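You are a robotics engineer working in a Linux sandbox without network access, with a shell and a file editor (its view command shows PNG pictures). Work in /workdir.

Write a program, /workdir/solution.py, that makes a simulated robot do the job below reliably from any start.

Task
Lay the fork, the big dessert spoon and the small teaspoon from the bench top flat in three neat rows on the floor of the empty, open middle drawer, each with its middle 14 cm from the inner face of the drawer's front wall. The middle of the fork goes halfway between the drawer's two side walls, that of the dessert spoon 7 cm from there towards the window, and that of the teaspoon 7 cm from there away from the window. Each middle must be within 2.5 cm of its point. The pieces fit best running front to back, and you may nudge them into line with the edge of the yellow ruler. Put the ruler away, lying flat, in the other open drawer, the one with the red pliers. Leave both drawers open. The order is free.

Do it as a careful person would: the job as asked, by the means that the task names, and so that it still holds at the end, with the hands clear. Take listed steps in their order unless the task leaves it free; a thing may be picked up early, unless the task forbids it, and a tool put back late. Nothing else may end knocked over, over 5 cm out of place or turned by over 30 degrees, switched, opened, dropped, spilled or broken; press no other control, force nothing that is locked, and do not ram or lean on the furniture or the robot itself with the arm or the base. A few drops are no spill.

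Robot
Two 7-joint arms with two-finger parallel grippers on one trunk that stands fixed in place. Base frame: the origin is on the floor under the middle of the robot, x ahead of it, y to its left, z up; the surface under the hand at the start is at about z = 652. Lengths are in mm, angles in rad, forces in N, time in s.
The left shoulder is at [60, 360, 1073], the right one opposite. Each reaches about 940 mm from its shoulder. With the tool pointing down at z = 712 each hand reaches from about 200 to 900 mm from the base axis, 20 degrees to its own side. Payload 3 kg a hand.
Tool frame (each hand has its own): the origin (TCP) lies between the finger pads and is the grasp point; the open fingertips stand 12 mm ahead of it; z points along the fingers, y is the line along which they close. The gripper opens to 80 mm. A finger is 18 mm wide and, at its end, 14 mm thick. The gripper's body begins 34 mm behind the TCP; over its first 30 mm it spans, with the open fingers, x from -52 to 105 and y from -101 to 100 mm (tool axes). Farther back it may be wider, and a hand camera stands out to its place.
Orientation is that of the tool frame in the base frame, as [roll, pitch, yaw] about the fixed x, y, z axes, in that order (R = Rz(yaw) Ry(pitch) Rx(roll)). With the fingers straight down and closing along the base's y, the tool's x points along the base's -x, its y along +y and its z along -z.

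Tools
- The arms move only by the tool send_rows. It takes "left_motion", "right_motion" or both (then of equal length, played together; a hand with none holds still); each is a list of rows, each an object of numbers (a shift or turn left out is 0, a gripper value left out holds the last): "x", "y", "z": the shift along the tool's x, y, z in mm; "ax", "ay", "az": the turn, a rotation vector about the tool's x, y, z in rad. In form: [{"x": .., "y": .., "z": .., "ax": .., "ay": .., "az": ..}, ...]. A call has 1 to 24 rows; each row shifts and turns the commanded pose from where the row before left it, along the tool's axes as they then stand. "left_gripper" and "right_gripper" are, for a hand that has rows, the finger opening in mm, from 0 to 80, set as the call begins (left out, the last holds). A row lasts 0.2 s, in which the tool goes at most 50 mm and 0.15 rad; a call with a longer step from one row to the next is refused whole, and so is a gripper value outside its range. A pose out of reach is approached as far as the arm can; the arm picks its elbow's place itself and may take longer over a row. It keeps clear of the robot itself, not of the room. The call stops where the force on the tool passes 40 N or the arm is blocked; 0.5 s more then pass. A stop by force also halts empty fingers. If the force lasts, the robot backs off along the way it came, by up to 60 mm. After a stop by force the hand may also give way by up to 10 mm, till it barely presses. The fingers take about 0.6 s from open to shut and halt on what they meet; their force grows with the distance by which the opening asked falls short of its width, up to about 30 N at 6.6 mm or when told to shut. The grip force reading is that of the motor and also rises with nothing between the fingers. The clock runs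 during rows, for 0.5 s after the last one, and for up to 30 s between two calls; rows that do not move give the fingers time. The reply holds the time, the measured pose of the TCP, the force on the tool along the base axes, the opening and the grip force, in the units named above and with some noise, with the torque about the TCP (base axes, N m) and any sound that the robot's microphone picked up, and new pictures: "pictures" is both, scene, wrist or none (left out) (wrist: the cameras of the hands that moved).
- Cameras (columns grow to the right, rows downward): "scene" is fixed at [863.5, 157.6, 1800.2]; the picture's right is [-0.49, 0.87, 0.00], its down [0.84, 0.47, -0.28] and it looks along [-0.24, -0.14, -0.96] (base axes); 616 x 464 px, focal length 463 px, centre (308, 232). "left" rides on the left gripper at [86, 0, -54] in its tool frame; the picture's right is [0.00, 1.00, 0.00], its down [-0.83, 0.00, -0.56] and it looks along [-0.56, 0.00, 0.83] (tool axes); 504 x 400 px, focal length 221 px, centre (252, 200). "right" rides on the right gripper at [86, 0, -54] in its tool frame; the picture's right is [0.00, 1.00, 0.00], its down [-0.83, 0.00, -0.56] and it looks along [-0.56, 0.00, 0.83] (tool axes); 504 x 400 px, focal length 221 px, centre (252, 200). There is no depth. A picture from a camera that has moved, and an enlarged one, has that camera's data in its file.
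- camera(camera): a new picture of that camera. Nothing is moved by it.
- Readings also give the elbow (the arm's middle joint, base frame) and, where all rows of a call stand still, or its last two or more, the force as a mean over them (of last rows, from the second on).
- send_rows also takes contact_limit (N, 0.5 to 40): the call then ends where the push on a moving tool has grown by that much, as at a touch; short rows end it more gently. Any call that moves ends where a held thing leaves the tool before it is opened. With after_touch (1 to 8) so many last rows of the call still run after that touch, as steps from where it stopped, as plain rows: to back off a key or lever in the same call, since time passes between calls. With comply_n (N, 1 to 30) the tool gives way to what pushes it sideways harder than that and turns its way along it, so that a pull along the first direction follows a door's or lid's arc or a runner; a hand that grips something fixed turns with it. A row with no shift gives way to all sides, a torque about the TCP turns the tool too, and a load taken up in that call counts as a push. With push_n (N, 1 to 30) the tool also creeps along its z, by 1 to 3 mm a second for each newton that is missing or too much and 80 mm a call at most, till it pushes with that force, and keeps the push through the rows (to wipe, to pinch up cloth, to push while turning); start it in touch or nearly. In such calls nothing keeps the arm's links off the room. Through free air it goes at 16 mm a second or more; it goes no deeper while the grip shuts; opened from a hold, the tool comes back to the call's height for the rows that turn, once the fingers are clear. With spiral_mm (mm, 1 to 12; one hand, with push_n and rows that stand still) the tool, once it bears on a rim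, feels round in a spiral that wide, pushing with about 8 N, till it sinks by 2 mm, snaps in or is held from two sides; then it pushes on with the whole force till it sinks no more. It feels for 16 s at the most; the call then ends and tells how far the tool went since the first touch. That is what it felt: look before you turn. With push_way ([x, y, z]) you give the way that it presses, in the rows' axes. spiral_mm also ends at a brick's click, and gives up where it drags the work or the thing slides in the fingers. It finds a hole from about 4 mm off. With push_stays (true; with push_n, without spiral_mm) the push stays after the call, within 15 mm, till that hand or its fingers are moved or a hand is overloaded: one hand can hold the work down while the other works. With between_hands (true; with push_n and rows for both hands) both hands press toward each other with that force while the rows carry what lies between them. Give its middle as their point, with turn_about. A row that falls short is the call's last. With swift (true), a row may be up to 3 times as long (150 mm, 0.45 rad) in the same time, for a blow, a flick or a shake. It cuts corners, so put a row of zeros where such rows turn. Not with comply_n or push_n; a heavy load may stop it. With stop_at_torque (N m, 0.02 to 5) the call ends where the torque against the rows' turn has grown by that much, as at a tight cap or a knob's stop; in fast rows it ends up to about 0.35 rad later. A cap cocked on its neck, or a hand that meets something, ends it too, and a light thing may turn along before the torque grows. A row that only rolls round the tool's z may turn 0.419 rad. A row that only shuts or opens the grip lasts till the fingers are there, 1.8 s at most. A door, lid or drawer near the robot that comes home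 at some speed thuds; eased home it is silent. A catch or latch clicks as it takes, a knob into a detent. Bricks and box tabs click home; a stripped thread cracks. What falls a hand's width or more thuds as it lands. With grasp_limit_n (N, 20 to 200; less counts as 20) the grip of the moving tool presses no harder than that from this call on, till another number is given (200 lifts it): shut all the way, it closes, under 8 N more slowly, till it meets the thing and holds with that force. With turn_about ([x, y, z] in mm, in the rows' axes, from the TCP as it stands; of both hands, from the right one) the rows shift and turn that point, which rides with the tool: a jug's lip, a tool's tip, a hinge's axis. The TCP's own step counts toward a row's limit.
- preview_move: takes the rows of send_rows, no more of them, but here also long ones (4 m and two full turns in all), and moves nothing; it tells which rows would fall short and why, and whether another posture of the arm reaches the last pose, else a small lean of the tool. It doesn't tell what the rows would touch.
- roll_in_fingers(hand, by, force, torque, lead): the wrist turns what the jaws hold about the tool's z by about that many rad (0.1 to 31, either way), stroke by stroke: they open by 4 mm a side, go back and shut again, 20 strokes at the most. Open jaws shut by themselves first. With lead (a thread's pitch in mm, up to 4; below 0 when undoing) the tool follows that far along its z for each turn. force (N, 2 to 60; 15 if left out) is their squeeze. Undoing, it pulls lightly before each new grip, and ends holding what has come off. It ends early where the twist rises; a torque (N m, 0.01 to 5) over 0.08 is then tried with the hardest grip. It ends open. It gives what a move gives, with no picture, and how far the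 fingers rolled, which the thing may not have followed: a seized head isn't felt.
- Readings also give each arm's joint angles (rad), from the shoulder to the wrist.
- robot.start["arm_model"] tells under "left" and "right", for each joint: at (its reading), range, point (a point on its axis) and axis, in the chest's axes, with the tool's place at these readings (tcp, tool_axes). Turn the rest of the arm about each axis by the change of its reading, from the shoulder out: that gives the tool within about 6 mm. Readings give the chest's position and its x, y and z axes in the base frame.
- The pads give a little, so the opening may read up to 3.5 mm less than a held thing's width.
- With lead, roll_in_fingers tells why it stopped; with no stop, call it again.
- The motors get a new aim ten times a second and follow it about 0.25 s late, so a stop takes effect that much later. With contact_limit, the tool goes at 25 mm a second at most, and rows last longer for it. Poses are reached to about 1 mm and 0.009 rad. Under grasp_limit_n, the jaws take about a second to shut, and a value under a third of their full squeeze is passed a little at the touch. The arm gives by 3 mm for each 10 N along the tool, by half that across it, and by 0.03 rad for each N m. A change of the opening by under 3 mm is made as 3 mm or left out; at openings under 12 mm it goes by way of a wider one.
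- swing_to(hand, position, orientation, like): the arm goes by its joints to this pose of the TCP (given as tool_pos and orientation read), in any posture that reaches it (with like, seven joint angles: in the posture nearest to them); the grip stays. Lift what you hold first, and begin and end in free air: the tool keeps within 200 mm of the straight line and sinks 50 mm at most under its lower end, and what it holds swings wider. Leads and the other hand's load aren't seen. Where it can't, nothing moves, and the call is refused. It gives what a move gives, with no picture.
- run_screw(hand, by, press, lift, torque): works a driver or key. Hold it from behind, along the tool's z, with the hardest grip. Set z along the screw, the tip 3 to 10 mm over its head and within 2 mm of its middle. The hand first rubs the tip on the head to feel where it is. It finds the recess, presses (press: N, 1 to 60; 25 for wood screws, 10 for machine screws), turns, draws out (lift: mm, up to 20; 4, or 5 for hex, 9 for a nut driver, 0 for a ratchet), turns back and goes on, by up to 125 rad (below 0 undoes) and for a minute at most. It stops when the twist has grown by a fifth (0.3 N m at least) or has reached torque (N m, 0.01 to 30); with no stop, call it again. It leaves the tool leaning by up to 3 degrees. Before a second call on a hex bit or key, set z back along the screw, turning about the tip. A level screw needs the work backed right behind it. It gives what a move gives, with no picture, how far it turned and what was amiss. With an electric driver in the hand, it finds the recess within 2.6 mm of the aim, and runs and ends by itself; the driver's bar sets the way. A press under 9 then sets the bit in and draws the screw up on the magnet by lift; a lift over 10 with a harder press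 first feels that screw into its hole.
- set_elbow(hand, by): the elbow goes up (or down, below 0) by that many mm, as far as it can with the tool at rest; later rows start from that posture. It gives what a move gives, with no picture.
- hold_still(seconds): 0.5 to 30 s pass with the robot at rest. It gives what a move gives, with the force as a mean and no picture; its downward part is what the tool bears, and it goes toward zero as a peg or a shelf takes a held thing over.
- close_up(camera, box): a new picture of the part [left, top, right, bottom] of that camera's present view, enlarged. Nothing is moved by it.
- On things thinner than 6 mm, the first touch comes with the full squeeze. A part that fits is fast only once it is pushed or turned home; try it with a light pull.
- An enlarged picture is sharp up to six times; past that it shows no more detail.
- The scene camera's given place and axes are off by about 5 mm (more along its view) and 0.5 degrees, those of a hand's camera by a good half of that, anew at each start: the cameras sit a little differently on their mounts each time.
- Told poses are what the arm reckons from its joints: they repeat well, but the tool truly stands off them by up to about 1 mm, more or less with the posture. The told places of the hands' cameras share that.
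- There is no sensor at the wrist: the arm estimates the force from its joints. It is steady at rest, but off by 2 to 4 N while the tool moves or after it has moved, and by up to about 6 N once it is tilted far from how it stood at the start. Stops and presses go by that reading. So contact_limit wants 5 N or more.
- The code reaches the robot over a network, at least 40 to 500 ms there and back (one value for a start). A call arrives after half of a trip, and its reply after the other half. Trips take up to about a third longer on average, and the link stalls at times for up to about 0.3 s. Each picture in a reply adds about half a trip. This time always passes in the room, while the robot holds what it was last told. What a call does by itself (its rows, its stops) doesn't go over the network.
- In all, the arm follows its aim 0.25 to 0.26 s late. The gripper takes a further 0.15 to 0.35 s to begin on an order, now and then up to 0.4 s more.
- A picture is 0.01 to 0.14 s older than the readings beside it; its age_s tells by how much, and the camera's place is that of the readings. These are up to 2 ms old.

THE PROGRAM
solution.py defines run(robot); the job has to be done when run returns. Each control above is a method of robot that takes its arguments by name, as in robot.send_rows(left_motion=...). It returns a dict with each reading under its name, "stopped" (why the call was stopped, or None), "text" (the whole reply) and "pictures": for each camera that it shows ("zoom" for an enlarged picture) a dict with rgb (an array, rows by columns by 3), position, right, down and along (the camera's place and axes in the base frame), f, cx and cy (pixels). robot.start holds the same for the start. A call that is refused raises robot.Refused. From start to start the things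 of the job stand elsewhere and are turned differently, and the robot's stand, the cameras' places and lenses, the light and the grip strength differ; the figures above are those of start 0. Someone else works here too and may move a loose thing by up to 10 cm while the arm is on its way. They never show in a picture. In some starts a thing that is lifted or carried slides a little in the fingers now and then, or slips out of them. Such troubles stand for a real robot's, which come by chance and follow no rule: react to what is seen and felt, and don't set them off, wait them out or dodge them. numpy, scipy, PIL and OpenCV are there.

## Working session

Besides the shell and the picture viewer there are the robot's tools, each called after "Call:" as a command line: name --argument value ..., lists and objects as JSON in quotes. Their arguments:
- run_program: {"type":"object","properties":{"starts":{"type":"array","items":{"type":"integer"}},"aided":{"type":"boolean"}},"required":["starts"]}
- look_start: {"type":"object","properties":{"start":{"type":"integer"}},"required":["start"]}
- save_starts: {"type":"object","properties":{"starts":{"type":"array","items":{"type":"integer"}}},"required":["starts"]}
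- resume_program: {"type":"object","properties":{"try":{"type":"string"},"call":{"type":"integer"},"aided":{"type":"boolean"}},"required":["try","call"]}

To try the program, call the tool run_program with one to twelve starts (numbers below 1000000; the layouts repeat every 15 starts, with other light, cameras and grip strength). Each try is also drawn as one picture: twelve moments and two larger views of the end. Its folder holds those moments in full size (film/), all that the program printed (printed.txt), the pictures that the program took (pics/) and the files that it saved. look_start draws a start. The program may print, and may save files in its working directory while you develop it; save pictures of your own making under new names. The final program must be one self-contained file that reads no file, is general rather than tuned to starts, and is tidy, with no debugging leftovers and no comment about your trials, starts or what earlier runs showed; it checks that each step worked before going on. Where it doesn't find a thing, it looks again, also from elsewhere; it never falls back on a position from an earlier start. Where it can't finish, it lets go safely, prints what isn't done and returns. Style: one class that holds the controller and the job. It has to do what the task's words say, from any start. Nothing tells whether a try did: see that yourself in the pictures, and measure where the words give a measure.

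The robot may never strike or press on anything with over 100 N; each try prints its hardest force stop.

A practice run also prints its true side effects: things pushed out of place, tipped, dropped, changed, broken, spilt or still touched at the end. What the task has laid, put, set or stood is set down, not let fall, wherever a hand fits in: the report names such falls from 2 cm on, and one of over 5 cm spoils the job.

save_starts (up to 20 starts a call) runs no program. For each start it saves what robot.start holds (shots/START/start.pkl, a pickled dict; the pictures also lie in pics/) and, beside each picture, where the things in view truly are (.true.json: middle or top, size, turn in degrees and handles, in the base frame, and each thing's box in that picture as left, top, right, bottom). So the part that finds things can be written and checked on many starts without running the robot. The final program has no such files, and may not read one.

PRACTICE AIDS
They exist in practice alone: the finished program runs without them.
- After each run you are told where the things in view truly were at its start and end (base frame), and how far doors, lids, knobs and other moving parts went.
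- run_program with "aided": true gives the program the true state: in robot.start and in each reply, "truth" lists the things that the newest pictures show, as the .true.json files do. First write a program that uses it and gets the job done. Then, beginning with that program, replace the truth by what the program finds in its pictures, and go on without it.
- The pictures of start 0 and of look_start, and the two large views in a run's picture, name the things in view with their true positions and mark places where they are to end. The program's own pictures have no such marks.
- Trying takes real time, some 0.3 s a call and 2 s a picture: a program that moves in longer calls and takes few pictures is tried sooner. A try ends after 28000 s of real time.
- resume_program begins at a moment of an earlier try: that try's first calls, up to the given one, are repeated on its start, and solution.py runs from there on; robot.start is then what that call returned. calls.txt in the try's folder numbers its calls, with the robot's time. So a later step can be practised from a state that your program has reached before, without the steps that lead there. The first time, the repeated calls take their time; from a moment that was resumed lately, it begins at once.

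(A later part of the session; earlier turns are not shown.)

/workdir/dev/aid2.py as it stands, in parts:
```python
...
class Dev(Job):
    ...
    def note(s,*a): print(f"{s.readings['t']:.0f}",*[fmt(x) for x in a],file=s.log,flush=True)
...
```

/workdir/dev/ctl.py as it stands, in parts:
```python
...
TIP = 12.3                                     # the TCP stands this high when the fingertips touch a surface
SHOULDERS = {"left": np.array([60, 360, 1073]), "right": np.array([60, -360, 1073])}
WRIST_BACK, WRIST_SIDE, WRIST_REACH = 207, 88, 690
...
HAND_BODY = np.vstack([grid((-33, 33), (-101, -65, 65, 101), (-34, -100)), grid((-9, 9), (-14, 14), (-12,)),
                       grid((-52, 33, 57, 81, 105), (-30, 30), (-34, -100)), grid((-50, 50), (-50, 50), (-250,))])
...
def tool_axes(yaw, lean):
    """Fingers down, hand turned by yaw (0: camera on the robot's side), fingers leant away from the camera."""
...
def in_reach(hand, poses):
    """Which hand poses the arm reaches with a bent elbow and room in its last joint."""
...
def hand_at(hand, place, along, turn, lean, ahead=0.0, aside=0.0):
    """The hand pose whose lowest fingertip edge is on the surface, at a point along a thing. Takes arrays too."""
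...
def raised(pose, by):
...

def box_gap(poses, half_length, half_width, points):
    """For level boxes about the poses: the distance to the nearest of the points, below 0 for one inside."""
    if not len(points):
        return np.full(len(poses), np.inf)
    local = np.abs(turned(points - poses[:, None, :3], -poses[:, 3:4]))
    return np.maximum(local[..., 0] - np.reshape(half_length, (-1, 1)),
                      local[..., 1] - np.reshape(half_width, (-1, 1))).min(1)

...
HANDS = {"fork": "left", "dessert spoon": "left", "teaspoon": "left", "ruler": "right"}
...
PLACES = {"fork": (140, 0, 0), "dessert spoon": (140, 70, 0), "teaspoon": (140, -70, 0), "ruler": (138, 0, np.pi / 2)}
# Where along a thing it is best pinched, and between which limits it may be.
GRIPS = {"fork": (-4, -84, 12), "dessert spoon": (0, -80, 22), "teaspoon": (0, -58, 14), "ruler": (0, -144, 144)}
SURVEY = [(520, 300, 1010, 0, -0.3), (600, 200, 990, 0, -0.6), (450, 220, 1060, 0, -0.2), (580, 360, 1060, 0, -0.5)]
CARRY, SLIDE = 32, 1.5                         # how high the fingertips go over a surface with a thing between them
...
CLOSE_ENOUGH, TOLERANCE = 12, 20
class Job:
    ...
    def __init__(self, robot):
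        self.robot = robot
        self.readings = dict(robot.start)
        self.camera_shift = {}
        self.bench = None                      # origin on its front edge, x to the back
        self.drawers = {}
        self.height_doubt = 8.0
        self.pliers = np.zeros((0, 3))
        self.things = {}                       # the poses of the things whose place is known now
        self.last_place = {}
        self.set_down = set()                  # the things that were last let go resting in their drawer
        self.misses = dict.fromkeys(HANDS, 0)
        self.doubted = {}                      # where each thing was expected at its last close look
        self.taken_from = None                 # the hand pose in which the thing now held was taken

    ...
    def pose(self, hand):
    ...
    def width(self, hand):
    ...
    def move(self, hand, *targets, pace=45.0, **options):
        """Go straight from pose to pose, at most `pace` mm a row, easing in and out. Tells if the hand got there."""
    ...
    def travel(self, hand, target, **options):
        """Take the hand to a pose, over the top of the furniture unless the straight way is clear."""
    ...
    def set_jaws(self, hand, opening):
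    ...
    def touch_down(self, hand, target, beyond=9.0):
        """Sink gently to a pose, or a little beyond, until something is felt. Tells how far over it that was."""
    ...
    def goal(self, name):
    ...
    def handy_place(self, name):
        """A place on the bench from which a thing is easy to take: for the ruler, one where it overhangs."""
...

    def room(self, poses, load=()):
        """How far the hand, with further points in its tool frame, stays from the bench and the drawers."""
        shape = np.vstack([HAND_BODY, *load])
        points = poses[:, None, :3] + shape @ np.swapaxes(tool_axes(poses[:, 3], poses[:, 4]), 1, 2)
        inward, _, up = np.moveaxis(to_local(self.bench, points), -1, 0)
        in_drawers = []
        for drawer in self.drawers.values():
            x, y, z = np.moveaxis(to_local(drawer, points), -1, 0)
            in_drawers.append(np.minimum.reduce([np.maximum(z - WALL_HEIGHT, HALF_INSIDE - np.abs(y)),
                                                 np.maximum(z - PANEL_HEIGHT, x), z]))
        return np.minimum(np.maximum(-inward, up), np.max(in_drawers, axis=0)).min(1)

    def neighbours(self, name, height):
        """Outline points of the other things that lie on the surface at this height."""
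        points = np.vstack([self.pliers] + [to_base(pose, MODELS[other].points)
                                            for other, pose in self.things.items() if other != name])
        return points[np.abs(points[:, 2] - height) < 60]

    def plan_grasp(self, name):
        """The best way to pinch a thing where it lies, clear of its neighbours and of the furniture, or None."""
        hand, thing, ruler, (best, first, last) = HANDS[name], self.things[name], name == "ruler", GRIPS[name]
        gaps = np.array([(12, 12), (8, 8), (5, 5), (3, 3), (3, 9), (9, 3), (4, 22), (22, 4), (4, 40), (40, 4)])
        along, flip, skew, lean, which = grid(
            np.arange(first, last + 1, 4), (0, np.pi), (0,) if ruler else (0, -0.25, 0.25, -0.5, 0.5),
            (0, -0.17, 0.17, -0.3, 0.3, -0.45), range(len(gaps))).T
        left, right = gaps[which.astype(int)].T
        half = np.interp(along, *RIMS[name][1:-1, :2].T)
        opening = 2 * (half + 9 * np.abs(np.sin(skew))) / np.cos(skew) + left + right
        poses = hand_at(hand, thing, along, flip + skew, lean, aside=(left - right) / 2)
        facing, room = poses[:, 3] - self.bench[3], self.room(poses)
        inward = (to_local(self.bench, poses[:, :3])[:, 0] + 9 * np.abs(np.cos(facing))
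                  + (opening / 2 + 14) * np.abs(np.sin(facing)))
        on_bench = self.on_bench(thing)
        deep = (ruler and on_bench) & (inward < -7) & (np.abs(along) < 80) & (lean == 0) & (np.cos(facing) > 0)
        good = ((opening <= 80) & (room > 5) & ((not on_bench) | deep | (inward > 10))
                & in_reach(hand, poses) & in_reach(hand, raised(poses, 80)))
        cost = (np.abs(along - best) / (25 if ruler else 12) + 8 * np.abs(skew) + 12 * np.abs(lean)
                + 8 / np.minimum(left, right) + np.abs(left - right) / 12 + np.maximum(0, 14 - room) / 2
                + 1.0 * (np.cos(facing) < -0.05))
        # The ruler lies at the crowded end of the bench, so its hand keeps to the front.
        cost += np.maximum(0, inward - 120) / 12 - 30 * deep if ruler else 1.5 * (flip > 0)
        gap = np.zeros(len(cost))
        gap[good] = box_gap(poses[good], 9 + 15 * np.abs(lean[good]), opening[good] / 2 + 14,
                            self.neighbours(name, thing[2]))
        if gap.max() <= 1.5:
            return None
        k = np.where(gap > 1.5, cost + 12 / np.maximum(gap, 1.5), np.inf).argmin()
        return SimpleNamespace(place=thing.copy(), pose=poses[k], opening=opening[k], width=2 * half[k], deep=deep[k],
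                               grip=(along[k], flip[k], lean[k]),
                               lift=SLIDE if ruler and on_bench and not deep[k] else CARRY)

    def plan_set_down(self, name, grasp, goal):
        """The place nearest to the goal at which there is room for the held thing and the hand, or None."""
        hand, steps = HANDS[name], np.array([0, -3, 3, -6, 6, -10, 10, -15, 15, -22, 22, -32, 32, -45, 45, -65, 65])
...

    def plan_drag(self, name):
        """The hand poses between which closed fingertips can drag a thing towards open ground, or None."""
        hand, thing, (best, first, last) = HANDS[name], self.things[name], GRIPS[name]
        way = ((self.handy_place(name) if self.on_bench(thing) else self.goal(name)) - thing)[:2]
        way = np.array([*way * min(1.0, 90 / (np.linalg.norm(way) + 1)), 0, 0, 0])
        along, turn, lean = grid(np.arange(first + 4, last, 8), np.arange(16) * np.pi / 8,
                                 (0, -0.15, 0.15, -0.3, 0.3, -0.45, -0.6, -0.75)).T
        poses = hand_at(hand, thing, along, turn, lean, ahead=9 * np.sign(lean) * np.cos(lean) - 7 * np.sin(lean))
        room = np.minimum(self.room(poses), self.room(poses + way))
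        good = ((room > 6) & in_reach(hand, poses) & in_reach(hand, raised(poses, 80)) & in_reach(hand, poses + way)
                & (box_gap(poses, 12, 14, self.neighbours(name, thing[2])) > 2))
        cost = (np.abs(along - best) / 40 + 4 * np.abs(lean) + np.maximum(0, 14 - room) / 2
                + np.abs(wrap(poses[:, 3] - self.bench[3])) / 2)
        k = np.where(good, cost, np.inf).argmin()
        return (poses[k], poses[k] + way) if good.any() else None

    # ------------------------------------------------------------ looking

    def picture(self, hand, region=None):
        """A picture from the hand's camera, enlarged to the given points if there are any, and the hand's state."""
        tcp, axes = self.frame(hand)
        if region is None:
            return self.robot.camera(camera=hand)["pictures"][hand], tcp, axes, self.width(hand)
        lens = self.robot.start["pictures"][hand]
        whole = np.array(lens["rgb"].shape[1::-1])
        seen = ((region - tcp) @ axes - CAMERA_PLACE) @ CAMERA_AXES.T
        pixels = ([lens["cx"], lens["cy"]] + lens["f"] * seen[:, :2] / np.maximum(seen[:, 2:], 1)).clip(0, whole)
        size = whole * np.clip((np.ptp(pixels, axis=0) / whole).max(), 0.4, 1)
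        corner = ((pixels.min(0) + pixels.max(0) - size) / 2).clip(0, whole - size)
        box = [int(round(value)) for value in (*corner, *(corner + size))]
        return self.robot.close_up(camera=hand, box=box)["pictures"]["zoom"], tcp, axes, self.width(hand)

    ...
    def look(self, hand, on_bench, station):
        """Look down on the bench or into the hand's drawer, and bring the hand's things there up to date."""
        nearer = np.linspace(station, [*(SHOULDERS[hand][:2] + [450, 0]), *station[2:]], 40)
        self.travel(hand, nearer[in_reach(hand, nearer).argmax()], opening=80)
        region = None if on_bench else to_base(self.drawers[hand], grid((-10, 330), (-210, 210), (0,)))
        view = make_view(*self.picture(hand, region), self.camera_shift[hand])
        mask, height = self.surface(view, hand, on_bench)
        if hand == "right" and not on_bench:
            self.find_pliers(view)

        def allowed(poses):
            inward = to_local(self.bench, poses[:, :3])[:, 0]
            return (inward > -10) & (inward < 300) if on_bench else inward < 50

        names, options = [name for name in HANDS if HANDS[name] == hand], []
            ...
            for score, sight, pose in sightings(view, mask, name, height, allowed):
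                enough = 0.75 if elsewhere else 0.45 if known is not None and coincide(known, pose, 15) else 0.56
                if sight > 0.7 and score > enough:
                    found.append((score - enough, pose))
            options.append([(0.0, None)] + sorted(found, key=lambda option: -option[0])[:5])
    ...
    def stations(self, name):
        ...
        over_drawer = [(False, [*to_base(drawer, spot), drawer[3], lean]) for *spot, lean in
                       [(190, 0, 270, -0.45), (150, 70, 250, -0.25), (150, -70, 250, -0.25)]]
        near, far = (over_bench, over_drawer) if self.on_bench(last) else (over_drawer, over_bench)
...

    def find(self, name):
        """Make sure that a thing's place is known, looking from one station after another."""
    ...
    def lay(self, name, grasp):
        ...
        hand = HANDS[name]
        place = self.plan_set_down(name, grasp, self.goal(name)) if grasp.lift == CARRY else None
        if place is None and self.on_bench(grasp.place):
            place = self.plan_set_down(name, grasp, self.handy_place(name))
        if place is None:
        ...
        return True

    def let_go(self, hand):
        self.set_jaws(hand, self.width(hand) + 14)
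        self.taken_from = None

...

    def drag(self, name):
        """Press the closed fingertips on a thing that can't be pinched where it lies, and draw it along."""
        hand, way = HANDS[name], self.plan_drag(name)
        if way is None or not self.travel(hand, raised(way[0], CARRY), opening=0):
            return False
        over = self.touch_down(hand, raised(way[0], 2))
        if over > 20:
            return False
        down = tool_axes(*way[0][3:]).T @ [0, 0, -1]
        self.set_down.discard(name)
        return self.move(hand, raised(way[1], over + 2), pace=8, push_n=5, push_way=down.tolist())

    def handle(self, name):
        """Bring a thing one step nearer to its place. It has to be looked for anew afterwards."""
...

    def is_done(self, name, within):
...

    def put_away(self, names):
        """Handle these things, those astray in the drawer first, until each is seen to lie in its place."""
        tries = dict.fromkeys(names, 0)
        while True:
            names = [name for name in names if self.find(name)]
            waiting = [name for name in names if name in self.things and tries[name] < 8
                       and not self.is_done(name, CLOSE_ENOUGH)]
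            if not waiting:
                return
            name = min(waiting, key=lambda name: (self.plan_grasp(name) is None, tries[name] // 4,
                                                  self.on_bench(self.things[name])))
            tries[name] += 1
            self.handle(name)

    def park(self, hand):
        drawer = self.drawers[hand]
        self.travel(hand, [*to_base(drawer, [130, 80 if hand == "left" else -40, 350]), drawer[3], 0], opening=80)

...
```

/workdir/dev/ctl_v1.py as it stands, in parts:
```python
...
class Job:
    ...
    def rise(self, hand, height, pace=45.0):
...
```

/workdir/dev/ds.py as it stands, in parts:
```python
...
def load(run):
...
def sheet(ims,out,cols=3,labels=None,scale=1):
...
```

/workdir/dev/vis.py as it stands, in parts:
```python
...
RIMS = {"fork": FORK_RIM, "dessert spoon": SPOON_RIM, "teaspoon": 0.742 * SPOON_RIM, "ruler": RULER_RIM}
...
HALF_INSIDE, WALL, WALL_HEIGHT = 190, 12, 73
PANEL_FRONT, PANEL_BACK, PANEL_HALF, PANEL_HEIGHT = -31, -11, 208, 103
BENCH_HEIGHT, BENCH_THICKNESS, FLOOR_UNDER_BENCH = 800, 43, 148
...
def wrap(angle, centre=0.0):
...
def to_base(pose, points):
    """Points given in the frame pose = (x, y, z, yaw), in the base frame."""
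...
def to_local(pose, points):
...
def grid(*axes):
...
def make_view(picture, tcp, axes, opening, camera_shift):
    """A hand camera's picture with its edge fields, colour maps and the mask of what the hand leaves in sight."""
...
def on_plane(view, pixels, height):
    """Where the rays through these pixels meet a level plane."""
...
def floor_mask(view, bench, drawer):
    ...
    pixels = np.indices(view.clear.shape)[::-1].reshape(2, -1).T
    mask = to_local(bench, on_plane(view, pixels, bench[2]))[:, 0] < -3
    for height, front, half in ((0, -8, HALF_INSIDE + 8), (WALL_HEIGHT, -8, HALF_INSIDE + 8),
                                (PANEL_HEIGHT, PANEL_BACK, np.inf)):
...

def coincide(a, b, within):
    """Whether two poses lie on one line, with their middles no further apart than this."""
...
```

View /workdir/runs/014_start21/film.png

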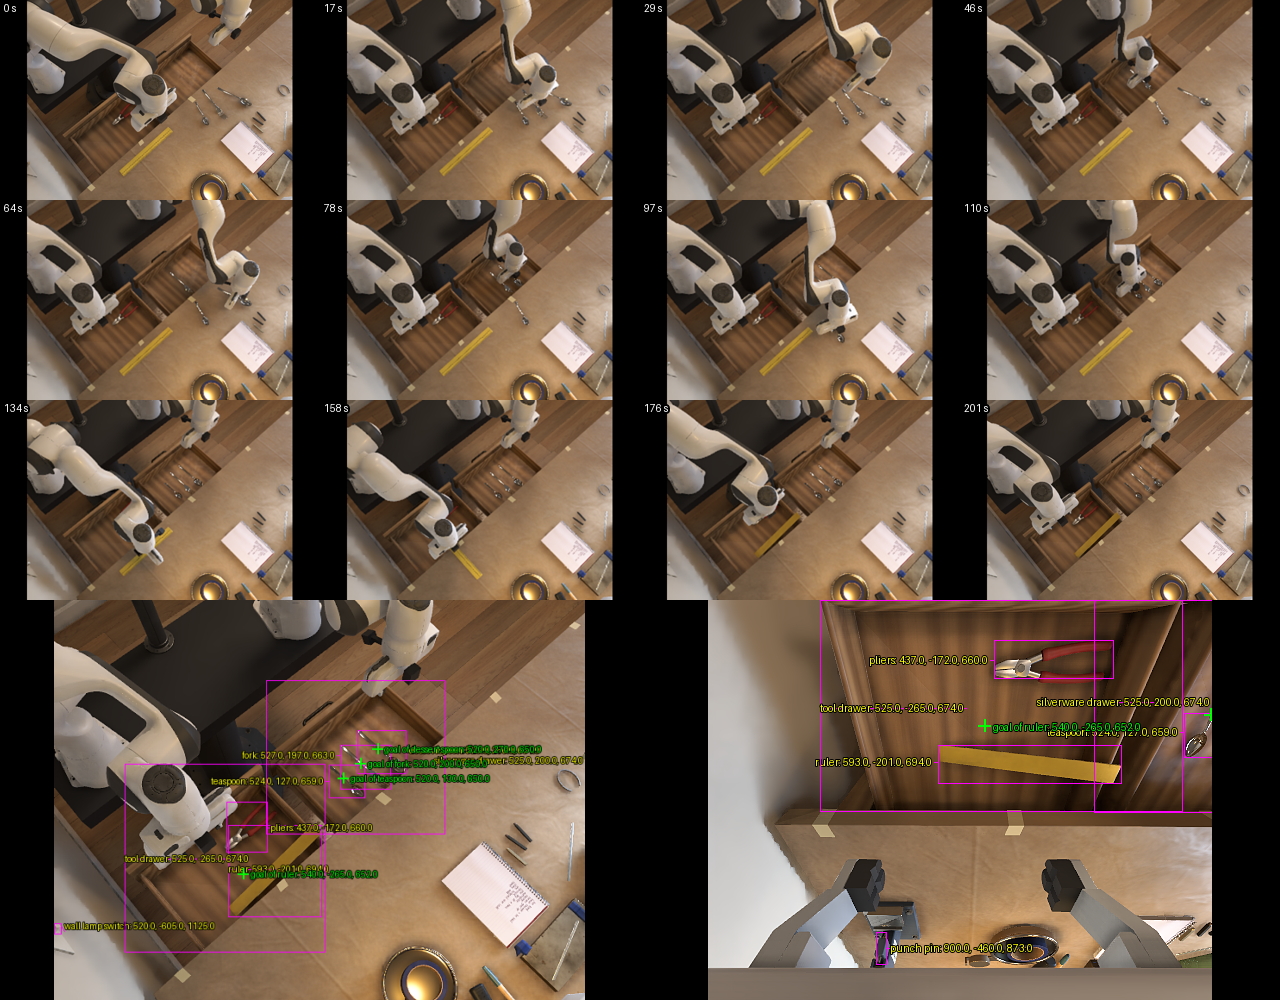

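```bash
cd /workdir && ls runs/014_start20/pics | tr '\n' ' '; echo; ls runs/014_start21/pics | tr '\n' ' '; echo; sed -n 52,62p runs/014_start20/calls.txt | cut -c1-150; echo; sed -n 104,114p runs/014_start21/calls.txt | cut -c1-150; for s in 18 23; do echo == $s; grep -v options runs/014_start$s/log.txt | cut -c1-230 | awk '/===== ruler/{p=1} p{print}' | grep -v -e track -e still_there | tail -9; done; cat dev/ds.py
```

```text
000_left.json 000_left.png 000_right.json 000_right.png 000_scene.json 000_scene.png 002_right.json 002_right.png 004_left.json 004_left.png 007_right.json 007_right.png 009_left.json 009_left.png 013_left.json 013_left.png 016_left.json 016_left.png 032_zoom.json 032_zoom.png 035_left.json 035_left.png 038_left.json 038_left.png 041_left.json 041_left.png 051_left.json 051_left.png 053_left.json 053_left.png 066_zoom.json 066_zoom.png 069_left.json 069_left.png 085_zoom.json 085_zoom.png 089_zoom.json 089_zoom.png 092_zoom.json 092_zoom.png 096_zoom.json 096_zoom.png 098_left.json 098_left.png 101_zoom.json 101_zoom.png 104_zoom.json 104_zoom.png 107_left.json 107_left.png 109_zoom.json 109_zoom.png 112_zoom.json 112_zoom.png 116_right.json 116_right.png 119_right.json 119_right.png 130_right.json 130_right.png 133_right.json 133_right.png 148_zoom.json 148_zoom.png 
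000_left.json 000_left.png 000_right.json 000_right.png 000_scene.json 000_scene.png 002_right.json 002_right.png 004_left.json 004_left.png 007_right.json 007_right.png 009_left.json 009_left.png 013_left.json 013_left.png 016_left.json 016_left.png 026_left.json 026_left.png 028_left.json 028_left.png 045_zoom.json 045_zoom.png 048_left.json 048_left.png 064_zoom.json 064_zoom.png 067_left.json 067_left.png 070_left.json 070_left.png 073_left.json 073_left.png 089_zoom.json 089_zoom.png 093_right.json 093_right.png 096_right.json 096_right.png 099_right.json 099_right.png 102_right.json 102_right.png 114_right.json 114_right.png 116_right.json 116_right.png 128_zoom.json 128_zoom.png 132_zoom.json 132_zoom.png 135_zoom.json 135_zoom.png 138_zoom.json 138_zoom.png 142_zoom.json 142_zoom.png 149_zoom.json 149_zoom.png 
52 88.1 s send_rows
53 88.4 s close_up
54 92.7 s send_rows
55 93.0 s camera
56 94.8 s send_rows
57 96.8 s send_rows
58 99.3 s send_rows
59 101.0 s send_rows
60 102.4 s send_rows
61 104.0 s send_rows
62 107.4 s send_rows

104 175.7 s send_rows
105 176.7 s send_rows
106 176.8 s close_up
107 178.7 s send_rows
108 180.3 s send_rows
109 180.4 s close_up
110 182.2 s send_rows
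111 184.0 s send_rows
112 184.1 s close_up
113 185.9 s send_rows
114 187.9 s send_rows
== 18
149   low 18 ruler: [ 685.19 -317.68  800.1    -3.14] err -3 -1 0d t0
151   approach {'place': [685.19, -317.68, 800.1, -3.14], 'pose': [633.19, -317.68, 812.4, -0.0, 0.0], 'opening': 58.0, 'width': 34.0, 'deep': True, 'grip': [52.0, 3.14, 0.0], 'lift': 32}
155   touch_down 0.3
158   pick True 33.1
158   plan_set_down [520.75, -316.29, 652.1, 4.71]
165   carry True 33.1
169   touch_down -0.3
171   lay True
176   look 19 drawer ruler: [ 518.9  -312.55  652.1     1.56] err 1 2 0d t0 |
== 23
151   low 18 ruler: [ 633.63 -266.79  800.2    -3.14] err 1 1 -0d t0
153   approach {'place': [633.63, -266.79, 800.2, -3.14], 'pose': [581.63, -266.66, 812.5, -0.0, 0.0], 'opening': 58.0, 'width': 34.0, 'deep': True, 'grip': [52.0, 3.14, 0.0], 'lift': 32}
157   touch_down -0.1
161   pick True 33.2
161   plan_set_down [470.92, -267.09, 652.2, 1.57]
168   carry True 33.2
172   touch_down -0.2
174   lay True
179   look 19 drawer ruler: [ 470.59 -268.8   652.2    -1.57] err -1 0 0d t0 |
import pickle, cv2, numpy as np, glob
def load(run):
    D=pickle.load(open(f'/workdir/runs/{run}/data.pkl','rb'))
    for d in D: d['pic']['rgb']=cv2.imdecode(d['pic'].pop('png'),1); d['run']=run
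    return D
def sheet(ims,out,cols=3,labels=None,scale=1):
    ims=[cv2.resize(np.ascontiguousarray(i),None,fx=scale,fy=scale,interpolation=cv2.INTER_AREA if scale<1 else cv2.INTER_CUBIC) if scale!=1 else np.ascontiguousarray(i).copy() for i in ims]
    ims=[cv2.cvtColor(i,cv2.COLOR_GRAY2RGB) if i.ndim==2 else i for i in ims]
    h=max(i.shape[0] for i in ims);w=max(i.shape[1] for i in ims)
    M=np.zeros((h*((len(ims)+cols-1)//cols),w*min(cols,len(ims)),3),np.uint8)
    for k,i in enumerate(ims):
        if labels: cv2.putText(i,str(labels[k]),(3,12),0,0.42,(0,255,0),1)
        M[h*(k//cols):h*(k//cols)+i.shape[0],w*(k%cols):w*(k%cols)+i.shape[1]]=i
    cv2.imwrite(out,M[...,::-1])
def shots(i):
    import json
    s=pickle.load(open(f'/workdir/shots/{i}/start.pkl','rb')); T={}
    for c in('scene','left','right'):
        for t in json.load(open(f'/workdir/shots/{i}/pics/000_{c}.true.json'))['things']: T[t['name']]=t
    return [dict(label='start',cam=c,pic=s['pictures'][c],truth=T,run=f's{i}',pose={h:(np.array(s[h+'_tool_pos']),None,80) for h in('left','right')}) for c in('left','right','scene')]
```

```bash
cd /workdir/dev && python -c "
from ds import *
a=load('014_start20');b=load('014_start21')
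sheet([a[12]['pic']['rgb'],a[17]['pic']['rgb'],b[21]['pic']['rgb'],b[25]['pic']['rgb']],'/tmp/a.png',2)
print(a[12]['pic']['rgb'].shape)
for k in ('dessert spoon',): print(a[12]['truth'][k])
print(b[21]['truth']['ruler']); print(b[21]['truth']['tool drawer inside']); print(b[21]['truth']['tool drawer']);print(b[21]['truth']['pliers'])
"; cat ../runs/014_start20/calls.txt | sed -n 48,53p;  cat ../runs/014_start21/calls.txt | sed -n 98,104p
```

```text
(400, 504, 3)
{'name': 'dessert spoon', 'centre': [652.0, 343.0, 662.0], 'size': [189.0, 39.0, 18.0], 'yaw': 169.0, 'tilt': 177, 'foot_top_z': [649.0, 674.0], 'handles': [[678.0, 339.0, 663.0]]}
{'name': 'ruler', 'centre': [593.0, -201.0, 694.0], 'size': [312.0, 34.0, 3.0], 'yaw': -90.0, 'tilt': 165, 'foot_top_z': [652.0, 736.0]}
{'name': 'tool drawer inside', 'top': [540.0, -265.0, 652.0], 'size': [380.0, 300.0], 'yaw': -90.0}
{'name': 'tool drawer', 'centre': [525.0, -265.0, 674.0], 'handles': [[318.0, -265.0, 700.0]], 'moves': 'slides', 'axis': [-1.0, 0.0, 0.0], 'now': 330.0, 'shut_open': [0.0, 330.0]}
{'name': 'pliers', 'centre': [437.0, -172.0, 660.0], 'size': [173.0, 40.0, 16.0], 'yaw': -86.0, 'tilt': 1, 'foot_top_z': [650.0, 669.0], 'handles': [[442.0, -131.0, 659.0]]}
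48 82.2 s send_rows
49 83.8 s send_rows
50 85.5 s send_rows
51 86.7 s send_rows
52 88.1 s send_rows
53 88.4 s close_up
98 162.7 s send_rows
99 166.7 s send_rows
100 168.8 s send_rows
101 169.8 s send_rows
102 173.6 s send_rows
103 173.7 s close_up
104 175.7 s send_rows
```

View /tmp/a.png

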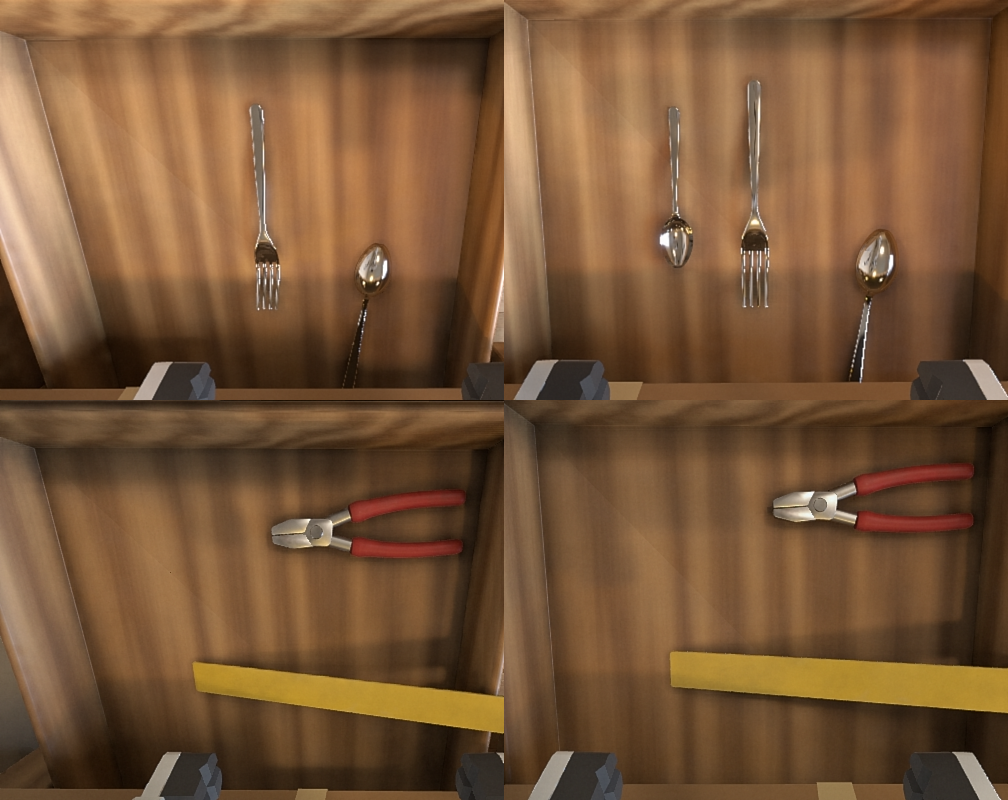

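```bash
cd /workdir && grep -H "STOP" runs/014_*/log.txt | sed 's/stopped in row//; s/the commanded pose is now the measured//' | cut -c1-170; grep -c "still_there False" runs/014_*/log.txt; grep -H BAD runs/014_*/log.txt | grep -v start21 | cut -c1-150; sed -n 212,218p dev/ctl.py; grep -B1 -A1 "still_there False" runs/014_*/log.txt | grep " low " | cut -c1-140
```

```text
runs/014_start15/log.txt:144   STOP  16 (right hand): the held thing left the tool;  [709.4, -163.5, 843.6, -1.57, -0.0]
runs/014_start18/log.txt:26   STOP  3 (left hand): the held thing left the tool;  o [772.0, 141.4, 843.8, -0.19, -0.0]
runs/014_start18/log.txt:66   STOP  3 (left hand): the held thing left the tool;  o [765.3, 270.8, 844.1, 0.25, -0.0]
runs/014_start20/log.txt:65   STOP  3 (left hand): the held thing left the tool;  o [770.0, 281.0, 844.3, 0.29, 0.0]
runs/014_start20/log.txt:86   STOP  5 (left hand): the held thing left the tool;  o [576.8, 315.3, 845.7, -0.01, -0.0]
runs/014_start21/log.txt:26   STOP  3 (left hand): the held thing left the tool;  o [754.4, 178.2, 843.4, -0.17, 0.0]
runs/014_start21/log.txt:169   STOP  7 (right hand): the held thing left the tool;   [527.6, -220.1, 844.3, -1.57, -0.0]
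runs/014_start22/log.txt:108   STOP  11 (right hand): the held thing left the tool;  [634.2, -259.4, 814.0, -0.09, -0.0]
runs/014_start23/log.txt:26   STOP  3 (left hand): the held thing left the tool;  o [708.8, 185.5, 844.1, -0.17, 0.0]
runs/014_start15/log.txt:1
runs/014_start16/log.txt:0
runs/014_start18/log.txt:0
runs/014_start19/log.txt:0
runs/014_start20/log.txt:1
runs/014_start21/log.txt:2
runs/014_start22/log.txt:0
runs/014_start23/log.txt:1
runs/014_start20/log.txt:48   low 7 dessert spoon: [780.87 351.81 800.1    0.33] err 30 66 4d t0 BAD
            return None
        k = np.where(gap > 1.5, cost + 12 / np.maximum(gap, 1.5), np.inf).argmin()
        return SimpleNamespace(place=thing.copy(), pose=poses[k], opening=opening[k], width=2 * half[k], deep=deep[k],
                               grip=(along[k], flip[k], lean[k]),
                               lift=SLIDE if ruler and on_bench and not deep[k] else CARRY)

    def plan_set_down(self, name, grasp, goal):
runs/014_start15/log.txt-102   low 12 ruler: [ 805.78 -166.67  800.2    -1.82] err -1 -1 -0d t0
runs/014_start20/log.txt-48   low 7 dessert spoon: [780.87 351.81 800.1    0.33] err 30 66 4d t0 BAD
runs/014_start21/log.txt-84   low 11 teaspoon: [757.63 101.19 800.1   -0.43] err -65 69 -6d t18 BAD
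runs/014_start21/log.txt-123   low 16 ruler: [ 708.16 -231.85  800.15    1.57] err 1 0 0d t0
runs/014_start23/log.txt-122   low 14 ruler: [ 703.5  -141.74  800.1     1.16] err 2 0 -0d t0
```

```bash
cd /workdir/dev && cp ctl.py ctl_v2.py && cp vis.py vis_v2.py && python - <<'EOF'
import re
v=open('vis.py').read()
v=v.replace("""    mask = to_local(bench, on_plane(view, pixels, bench[2]))[:, 0] < -3
    for height""","""    mask = np.all([to_local(bench, on_plane(view, pixels, bench[2] - under))[:, 0] < -3
                   for under in (0, BENCH_THICKNESS)], axis=0)
    for height""")
open('vis.py','w').write(v)
s=open('ctl.py').read()
def rep(a,b,n=1):
    global s
    assert s.count(a)==n,(a,s.count(a))
    s=s.replace(a,b)
rep("""# Where along a thing it is best pinched, and between which limits it may be.
GRIPS = {"fork": (-4, -84, 12), "dessert spoon": (0, -80, 22), "teaspoon": (0, -58, 14), "ruler": (0, -144, 144)}""",
"""# Where along a thing it is best pinched, and between which limits the pinch is firm enough to carry it high.
GRIPS = {"fork": (-4, -48, 12), "dessert spoon": (0, -48, 22), "teaspoon": (0, -36, 14), "ruler": (0, -80, 80)}""")
rep("""        self.camera_shift = {}
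""","""        self.lenses = {}                       # a whole picture of each hand's camera
        self.camera_shift = {}
""")
# room
a=s.index("    def room(self"); b=s.index("    def neighbours")
s=s[:a]+'''    def room(self, poses, load=()):
        """How far the hand and its load (points in the tool frame) stay from the bench and the drawers."""
        shape = np.vstack([HAND_BODY, *load])
        points = poses[:, None, :3] + shape @ np.swapaxes(tool_axes(poses[:, 3], poses[:, 4]), 1, 2)
        inward, _, up = np.moveaxis(to_local(self.bench, points), -1, 0)
        # Only the load may go under the bench: the hand must always be free to rise.
        under = np.where(np.arange(len(shape)) < len(HAND_BODY), -np.inf, -up - BENCH_THICKNESS)
        in_drawers = []
        for drawer in self.drawers.values():
            x, y, z = np.moveaxis(to_local(drawer, points), -1, 0)
            in_drawers.append(np.minimum.reduce([np.maximum(z - WALL_HEIGHT, HALF_INSIDE - np.abs(y)),
                                                 np.maximum(z - PANEL_HEIGHT, x), z]))
        return np.minimum(np.maximum.reduce([-inward, up, under]), np.max(in_drawers, axis=0)).min(1)

    def propped_end(self, name):
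        """Which end of a thing (1 or -1, 0 for neither) seems to lie beyond its drawer's floor, so up on a wall."""
        if self.on_bench(self.things[name]):
            return 0
        ends = to_base(self.things[name], RIMS[name][[0, -1]] * [1, 0, 0])
        x, y, _ = to_local(self.drawers[HANDS[name]], ends).T
        beyond = np.maximum(-x, np.abs(y) - HALF_INSIDE)
        return (beyond.max() > 8) * (2 * beyond.argmax() - 1)

'''+s[b:]
a=s.index("    def plan_grasp(self"); b=s.index("    def plan_set_down")
s=s[:a]+'''    def plan_grasp(self, name):
        """The best way to pinch a thing where it lies, clear of its neighbours and of the furniture, or None."""
        hand, thing, ruler, (best, first, last) = HANDS[name], self.things[name], name == "ruler", GRIPS[name]
        gaps = np.array([(12, 12), (8, 8), (5, 5), (3, 3), (3, 9), (9, 3), (4, 22), (22, 4), (4, 40), (40, 4)])
        along, flip, skew, lean, which = grid(
            spots_along(name, 4), (0, np.pi), (0,) if ruler else (0, -0.25, 0.25, -0.5, 0.5),
            (0, -0.17, 0.17, -0.3, 0.3, -0.45), range(len(gaps))).T
        left, right = gaps[which.astype(int)].T
        halves = np.interp(along + [[-6], [0], [6]], *RIMS[name][1:-1, :2].T)
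        half = halves.max(0)
        opening = 2 * (half + 9 * np.abs(np.sin(skew))) / np.cos(skew) + left + right
        poses = hand_at(hand, thing, along, flip + skew, lean, aside=(left - right) / 2)
        facing, room, on_bench = poses[:, 3] - self.bench[3], self.room(poses), self.on_bench(thing)
        inward = (to_local(self.bench, poses[:, :3])[:, 0] + 9 * np.abs(np.cos(facing))
                  + (opening / 2 + 14) * np.abs(np.sin(facing)))
        firm = (along >= first) & (along <= last)
        deep = (ruler and on_bench) & firm & (inward < -7) & (lean == 0) & (np.cos(facing) > 0)
        good = ((opening <= 80) & (np.ptp(halves, axis=0) < 2.5) & (room > 5) & ((not on_bench) | deep | (inward > 10))
                & in_reach(hand, poses) & in_reach(hand, raised(poses, 80)))
        cost = (np.abs(along - best) / (25 if ruler else 12) + 8 * np.abs(skew) + 12 * np.abs(lean)
                + 8 / np.minimum(left, right) + np.abs(left - right) / 12 + np.maximum(0, 14 - room) / 2
                + 1.0 * (np.cos(facing) < -0.05))
        # The ruler lies at the crowded end of the bench, so its hand keeps to the front.
        cost += np.maximum(0, inward - 120) / 12 - 30 * deep if ruler else 1.5 * (flip > 0)
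        gap = np.zeros(len(cost))
        gap[good] = box_gap(poses[good], 9 + 15 * np.abs(lean[good]), opening[good] / 2 + 14,
                            self.neighbours(name, thing[2]))
        if gap.max() <= 1.5 or self.propped_end(name):
            return None
        k = np.where(gap > 1.5, cost + 12 / np.maximum(gap, 1.5), np.inf).argmin()
        return SimpleNamespace(place=thing.copy(), pose=poses[k], opening=opening[k], width=2 * half[k], deep=deep[k],
                               grip=(along[k], flip[k], lean[k]), firm=deep[k] if ruler else firm[k],
                               lift=SLIDE if ruler and on_bench and not deep[k] else CARRY)

'''+s[b:]
a=s.index("    def plan_drag(self"); b=s.index("    # ------------------------------------------------------------ looking")
s=s[:a]+'''    def plan_drag(self, name):
        """The hand poses between which closed fingertips can drag a thing towards open ground, or None."""
        hand, thing, propped = HANDS[name], self.things[name], self.propped_end(name)
        others, (length, half) = self.neighbours(name, thing[2]), RIMS[name][:, :2].max(0)
        wish = ((self.handy_place(name) if self.on_bench(thing) else self.goal(name)) - thing)[:2].clip(-90, 90)
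        along, turn, lean = grid(spots_along(name, 8), np.arange(16) * np.pi / 8,
                                 (0, -0.15, 0.15, -0.3, 0.3, -0.45, -0.6, -0.75)).T
        poses = hand_at(hand, thing, along, turn, lean, ahead=9 * np.sign(lean) * np.cos(lean) - 7 * np.sin(lean))
        room, best = self.room(poses), -propped * 0.7 * length
        good = ((room > 6) & in_reach(hand, poses) & in_reach(hand, raised(poses, 80))
                & (box_gap(poses, 12, 14, others) > 2) & (np.abs(along - best) < (0.3 if propped else 1) * length))
        cost = (np.abs(along - best) / 25 + 6 * np.abs(lean) + np.maximum(0, 14 - room) / 2
                + np.abs(wrap(poses[:, 3] - self.bench[3])) / 2)
        plans = []
        for way in np.pad(grid(*[(1, 0.7, 0.4, 0)] * 2) * wish, ((0, 0), (0, 3))):
            fits = (self.room(poses[good] + way) > 6) & in_reach(hand, poses[good] + way)
            if fits.any() and np.linalg.norm(way) > 8:
                k = np.flatnonzero(good)[fits][cost[good][fits].argmin()]
                crowded = box_gap((thing + way[:4])[None], length, half, others)[0] < 0
                plans.append((cost[k] + np.linalg.norm(wish - way[:2]) / 8 + 5 * crowded, poses[k], poses[k] + way))
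        return min(plans, key=lambda plan: plan[0])[1:] if plans else None

'''+s[b:]
rep('''def box_gap(poses''','''def spots_along(name, pitch):
    """Places along a thing, about its middle, at which a finger lies wholly beside it."""
    count = (RIMS[name][-1, 0] - 10) // pitch
    return pitch * np.arange(-count, count + 1)


def box_gap(poses''')
rep('''            return self.robot.camera(camera=hand)["pictures"][hand], tcp, axes, self.width(hand)
        lens = self.robot.start["pictures"][hand]
''','''            self.lenses[hand] = self.robot.camera(camera=hand)["pictures"][hand]
            return self.lenses[hand], tcp, axes, self.width(hand)
        lens = self.lenses[hand]
''')
rep('''        region = None if on_bench else to_base(self.drawers[hand], grid((-10, 330), (-210, 210), (0,)))
        view = make_view(*self.picture(hand, region), self.camera_shift[hand])
''','''        floor = to_base(self.drawers[hand], grid((-10, 400), (-210, 210), (0,)))
        view = make_view(*self.picture(hand, None if on_bench else floor), self.camera_shift[hand])
''')
rep("inward < 300) if on_bench else inward < 50","inward < 300) if on_bench else inward < 100")
rep('''                enough = 0.75 if elsewhere else 0.45 if known is not None and coincide(known, pose, 15) else 0.56
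                if sight > 0.7 and score > enough:
''','''                likely = not on_bench or (known is not None and coincide(known, pose, 15))
                enough = 0.75 if elsewhere else 0.45 if likely else 0.56
                if sight > (0.7 if on_bench else 0.55) and score > enough:
''')
rep("[(190, 0, 270, -0.45), (150, 70, 250, -0.25), (150, -70, 250, -0.25)]]","[(190, 0, 270, -0.45), (110, 0, 230, -0.2), (150, 70, 250, -0.25), (150, -70, 250, -0.25)]]")
rep('''        place = self.plan_set_down(name, grasp, self.goal(name)) if grasp.lift == CARRY else None
        if place is None and self.on_bench(grasp.place):
''','''        from_bench = self.on_bench(grasp.place)
        place = self.plan_set_down(name, grasp, self.goal(name)) if grasp.firm or not from_bench else None
        if place is None and from_bench:
''')
rep('''        self.set_jaws(hand, self.width(hand) + 14)
''','''        """Take the fingertips' weight off the surface and open them just enough."""
        self.move(hand, raised(self.pose(hand), 1))
        self.set_jaws(hand, self.width(hand) + 14)
''')
rep('''        over = self.touch_down(hand, raised(way[0], 2))
        if over > 20:
            return False
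''','''        over = self.touch_down(hand, raised(way[0], 2))
        if over > CARRY - 4:
            return False
''')
a=s.index("    def put_away(self"); b=s.index("    def park(self")
s=s[:a]+'''    def put_away(self, names):
        """Handle these things, those astray in the drawer first, until each is seen to lie in its place."""
        def turn(name):
            known = name in self.things
            return (tries[name] // 4, known, known and self.plan_grasp(name) is None,
                    known and self.on_bench(self.things[name]))

        tries = dict.fromkeys(names, 0)
        while waiting := [name for name in names if tries[name] < 12 and not self.is_done(name, CLOSE_ENOUGH)]:
            name = min(waiting, key=turn)
            if name in self.things:
                tries[name] += 1
                self.handle(name)
            if not self.find(name):
                tries[name] += 6

'''+s[b:]
open('ctl.py','w').write(s)
EOF
cat > res.py <<'EOF'

# resume harness: state from an earlier run's data.pkl
RES=__RES__
def run(robot):
    j=Dev(robot)
    try:
        j.readings.update(j.robot.hold_still(seconds=0.5))
        j.bench=np.array(RES['bench']); j.drawers={k:np.array(v) for k,v in RES['drawers'].items()}
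        j.camera_shift={k:np.array(v) for k,v in RES['shift'].items()}; j.height_doubt=3.0
        for h in ('left','right'): j.lenses[h]=j.robot.camera(camera=h)['pictures'][h]
        for n in RES['set_down']: j.set_down.add(n); j.things[n]=j.last_place[n]=j.goal(n)
        exec(RES['code'],globals(),{'j':j})
        for n in HANDS:
            if n in j.last_place and not j.is_done(n,TOLERANCE): print('not done',n)
    except Exception: j.note(traceback.format_exc()); print(traceback.format_exc()[-600:])
    pickle.dump(j.data,open('data.pkl','wb'))
EOF
cat > mkres.py <<'EOF'
import sys,pickle
run,set_down,code=sys.argv[1],sys.argv[2],sys.argv[3]
D=pickle.load(open(f'/workdir/runs/{run}/data.pkl','rb')); d=D[-1]
sh={x['cam']:x['shift'].tolist() for x in D if x['shift'] is not None}
R=dict(bench=d['bench'].tolist(),drawers={k:v.tolist() for k,v in d['drawers'].items()},shift=sh,set_down=[x for x in set_down.split(',') if x],code=code)
src=''.join(open('/workdir/dev/'+f).read() for f in('vis.py','ctl.py','aid2.py'))+open('/workdir/dev/res.py').read().replace('__RES__',repr(R))
open('/workdir/solution.py','w').write(src)
EOF
python mkres.py 014_start20 fork "j.last_place['dessert spoon']=j.goal('dessert spoon'); j.put_away(['fork','dessert spoon']); j.park('left')" && python -m py_compile ../solution.py
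```

```text
(no output)
```

Call:
resume_program --try "014_start20" --call 51 --aided true

```text
start 20: the program ran to its end; ended at 153 s after 46 calls; force stops 0; side effects: silver dessert spoon was dropped, not set down; picture: runs/015_start20/film.png
truly, at the start (base frame, mm): fork middle [761.0, 264.0, 811.0], turned -10.0 degrees; silverware drawer inside top [540.0, 250.0, 652.0], turned -90.0 degrees; dessert spoon middle [780.0, 350.0, 809.0], turned 15.0 degrees; teaspoon middle [788.0, 145.0, 807.0], turned -20.0 degrees; ruler middle [737.0, -169.0, 801.0], turned 136.0 degrees; tool drawer inside top [540.0, -215.0, 652.0], turned -90.0 degrees; pliers middle [437.0, -122.0, 660.0], turned -86.0 degrees; tool drawer middle [525.0, -215.0, 674.0], slid to 330.0 (shut 0.0, open 330.0); silverware drawer middle [525.0, 250.0, 674.0], slid to 330.0 (shut 0.0, open 330.0)
truly, at the end (base frame, mm): fork middle [528.0, 245.0, 663.0], turned 0.0 degrees; silverware drawer inside top [540.0, 250.0, 652.0], turned -90.0 degrees; dessert spoon middle [652.0, 343.0, 662.0], turned 169.0 degrees; teaspoon middle [788.0, 145.0, 807.0], turned -20.0 degrees; ruler middle [737.0, -169.0, 801.0], turned 136.0 degrees; tool drawer inside top [540.0, -215.0, 652.0], turned -90.0 degrees; tool drawer middle [525.0, -215.0, 674.0], slid to 330.0 (shut 0.0, open 330.0); silverware drawer middle [525.0, 250.0, 674.0], slid to 330.0 (shut 0.0, open 330.0); pliers middle [437.0, -122.0, 660.0], turned -86.0 degrees; punch pin middle [900.0, -410.0, 873.0], slid to 0.0 (shut 0.0, open 16.0); punch lever middle [925.0, -410.0, 1048.0], turned to -0.0 degrees (shut 0.0, open 80.0)
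truly, parts that move: tool drawer slides from 0 (shut) to 330 (open) mm: 330 at the start, 330 to 330 on the way, 330 at the end; silverware drawer slides from 0 (shut) to 330 (open) mm: 330 at the start, 330 to 330 on the way, 330 at the end; silver blank length turns from 0 (shut) to 75 (open) degrees: 0 at the start, 0 to 0 on the way, 0 at the end; silver blank length turns from 0 (shut) to 75 (open) degrees: 0 at the start, 0 to 0 on the way, 0 at the end; silver blank length turns from 0 (shut) to 75 (open) degrees: 0 at the start, 0 to 0 on the way, 0 at the end; punch pin slides from 0 (shut) to 16 (open) mm: 0 at the start, 0 to 0 on the way, 0 at the end; punch lever turns from 0 (shut) to 80 (open) degrees: -0 at the start, -0 to -0 on the way, -0 at the end
not done dessert spoon
not done teaspoon
```

```bash
cd /workdir && cut -c1-260 runs/015_start20/log.txt | head -24
```

```text
91     options [[0.44, 0.44], [0.18, 0.16], [0.26, 0.06]]
91   look 0 drawer fork: [530.  243.2 652.1  -0. ] err 2 -2 -0d t0 | dessert spoon: unknown true [652.0, 343.0, 662.0] | teaspoon: [637.73 342.5  652.1    3.03] err -209 134 -166d t0 BAD |
94     options [[], [], [0.02, 0.02]]
94   look 1 bench fork: [530.  243.2 652.1  -0. ] err 2 -2 -0d t0 | dessert spoon: unknown true [652.0, 343.0, 662.0] | teaspoon: [790.56 141.   800.1   -0.34] err 4 -3 0d t0 |
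98     options [[0.37, 0.37], [0.07, 0.03], []]
98   look 2 drawer fork: [528.43 245.19 652.1   -0.  ] err 0 0 -0d t0 | dessert spoon: [651.92 340.   652.1    3.01] err -0 3 4d t177 | teaspoon: [790.56 141.   800.1   -0.34] err 4 -3 0d t0 |
98 ===== dessert spoon
98   plan_drag None
98   drag False
102     options [[0.42, 0.42], [0.15, 0.15], []]
102   look 3 drawer fork: [530.89 242.69 652.1   -0.02] err 3 -2 -1d t0 | dessert spoon: [651.92 340.73 652.1    3.  ] err -0 2 3d t177 | teaspoon: [790.56 141.   800.1   -0.34] err 4 -3 0d t0 |
102 ===== dessert spoon
102   plan_drag None
102   drag False
107     options [[0.35, 0.35], [0.05, 0.05], []]
107   look 4 drawer fork: [528.62 245.05 652.1   -0.  ] err 1 0 -0d t0 | dessert spoon: [644.24 339.99 652.1    3.02] err 7 4 4d t177 | teaspoon: [790.56 141.   800.1   -0.34] err 4 -3 0d t0 |
107 ===== dessert spoon
107   plan_drag None
107   drag False
111     options [[0.38, 0.38], [0.14, 0.06], []]
111   look 5 drawer fork: [528.21 244.67 652.1   -0.01] err 0 -0 -1d t0 | dessert spoon: [663.57 338.12 652.1    3.08] err -12 3 7d t177 BAD | teaspoon: [790.56 141.   800.1   -0.34] err 4 -3 0d t0 |
111 ===== dessert spoon
111   plan_drag None
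111   drag False
```

```bash
cd /workdir/dev && python - <<'EOF'
s=open('ctl.py').read()
def rep(a,b,n=1):
    global s
    assert s.count(a)==n,(a,s.count(a))
    s=s.replace(a,b)
a=s.index("    def plan_drag(self"); b=s.index("    # ------------------------------------------------------------ looking")
s=s[:a]+'''    def plan_drag(self, name):
        """How the closed fingertips, or one of the open ones, can drag a thing towards open ground, or None."""
        hand, thing, propped = HANDS[name], self.things[name], self.propped_end(name)
        others, (length, half) = self.neighbours(name, thing[2]), RIMS[name][:, :2].max(0)
        wish = ((self.handy_place(name) if self.on_bench(thing) else self.goal(name)) - thing)[:2].clip(-90, 90)
        along, turn, lean, aside = grid(spots_along(name, 8), np.arange(24) * np.pi / 12,
                                        (0, -0.15, 0.15, -0.3, 0.3, -0.45, -0.6, -0.75), (0, -FINGER_OUT, FINGER_OUT)).T
        poses = hand_at(hand, thing, along, turn, lean, 9 * np.sign(lean) * np.cos(lean) - 7 * np.sin(lean), aside)
        room, best = self.room(poses), -propped * 0.7 * length
        good = np.flatnonzero((room > 6) & in_reach(hand, poses) & in_reach(hand, raised(poses, 80))
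                              & (np.abs(along - best) < (0.3 if propped else 1) * length))
        good = good[box_gap(poses[good], 12, 14 + 40 * (aside[good] != 0), others) > 2]
        cost = (np.abs(along - best) / 25 + 6 * np.abs(lean) + np.maximum(0, 14 - room) / 2 + 1.0 * (aside != 0)
                + np.abs(wrap(poses[:, 3] - self.bench[3])) / 2)
        plans = []
        for way in np.pad(grid(*[(1, 0.7, 0.4, 0)] * 2) * wish, ((0, 0), (0, 3))):
            fits = good[(self.room(poses[good] + way) > 6) & in_reach(hand, poses[good] + way)]
            if len(fits) and np.linalg.norm(way) > 8:
                k, crowded = fits[cost[fits].argmin()], box_gap((thing + way[:4])[None], length, half, others)[0] < 0
                plans.append(SimpleNamespace(start=poses[k], end=poses[k] + way, opening=80 * (aside[k] != 0),
                                             cost=cost[k] + np.linalg.norm(wish - way[:2]) / 8 + 5 * crowded))
        return min(plans, key=lambda plan: plan.cost, default=None)

'''+s[b:]
a=s.index("    def drag(self"); b=s.index("    def handle(self")
s=s[:a]+'''    def drag(self, name):
        """Press lightly on a thing that can't be pinched where it lies, and draw it along."""
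        hand, plan = HANDS[name], self.plan_drag(name)
        if plan is None or not self.travel(hand, raised(plan.start, CARRY), opening=plan.opening):
            return False
        over = self.touch_down(hand, plan.start)
        if over > CARRY - 3:
            return False
        down = tool_axes(*plan.start[3:]).T @ [0, 0, -1]
        self.set_down.discard(name)
        return self.move(hand, raised(plan.end, over), pace=8, push_n=5, push_way=down.tolist())

'''+s[b:]
rep('''SHOULDERS = {''','''FINGER_OUT = 47                                # a fully open finger's middle stands this far from the TCP
SHOULDERS = {''')
rep("enough = 0.75 if","enough = 0.8 if")
open('ctl.py','w').write(s)
EOF
python mkres.py 014_start20 fork "j.things['teaspoon']=np.array([790.,141,800,-0.34]); j.last_place['dessert spoon']=j.goal('dessert spoon'); j.put_away(['fork','dessert spoon']); j.park('left')" && python -m py_compile ../solution.py
```

```text
(no output)
```

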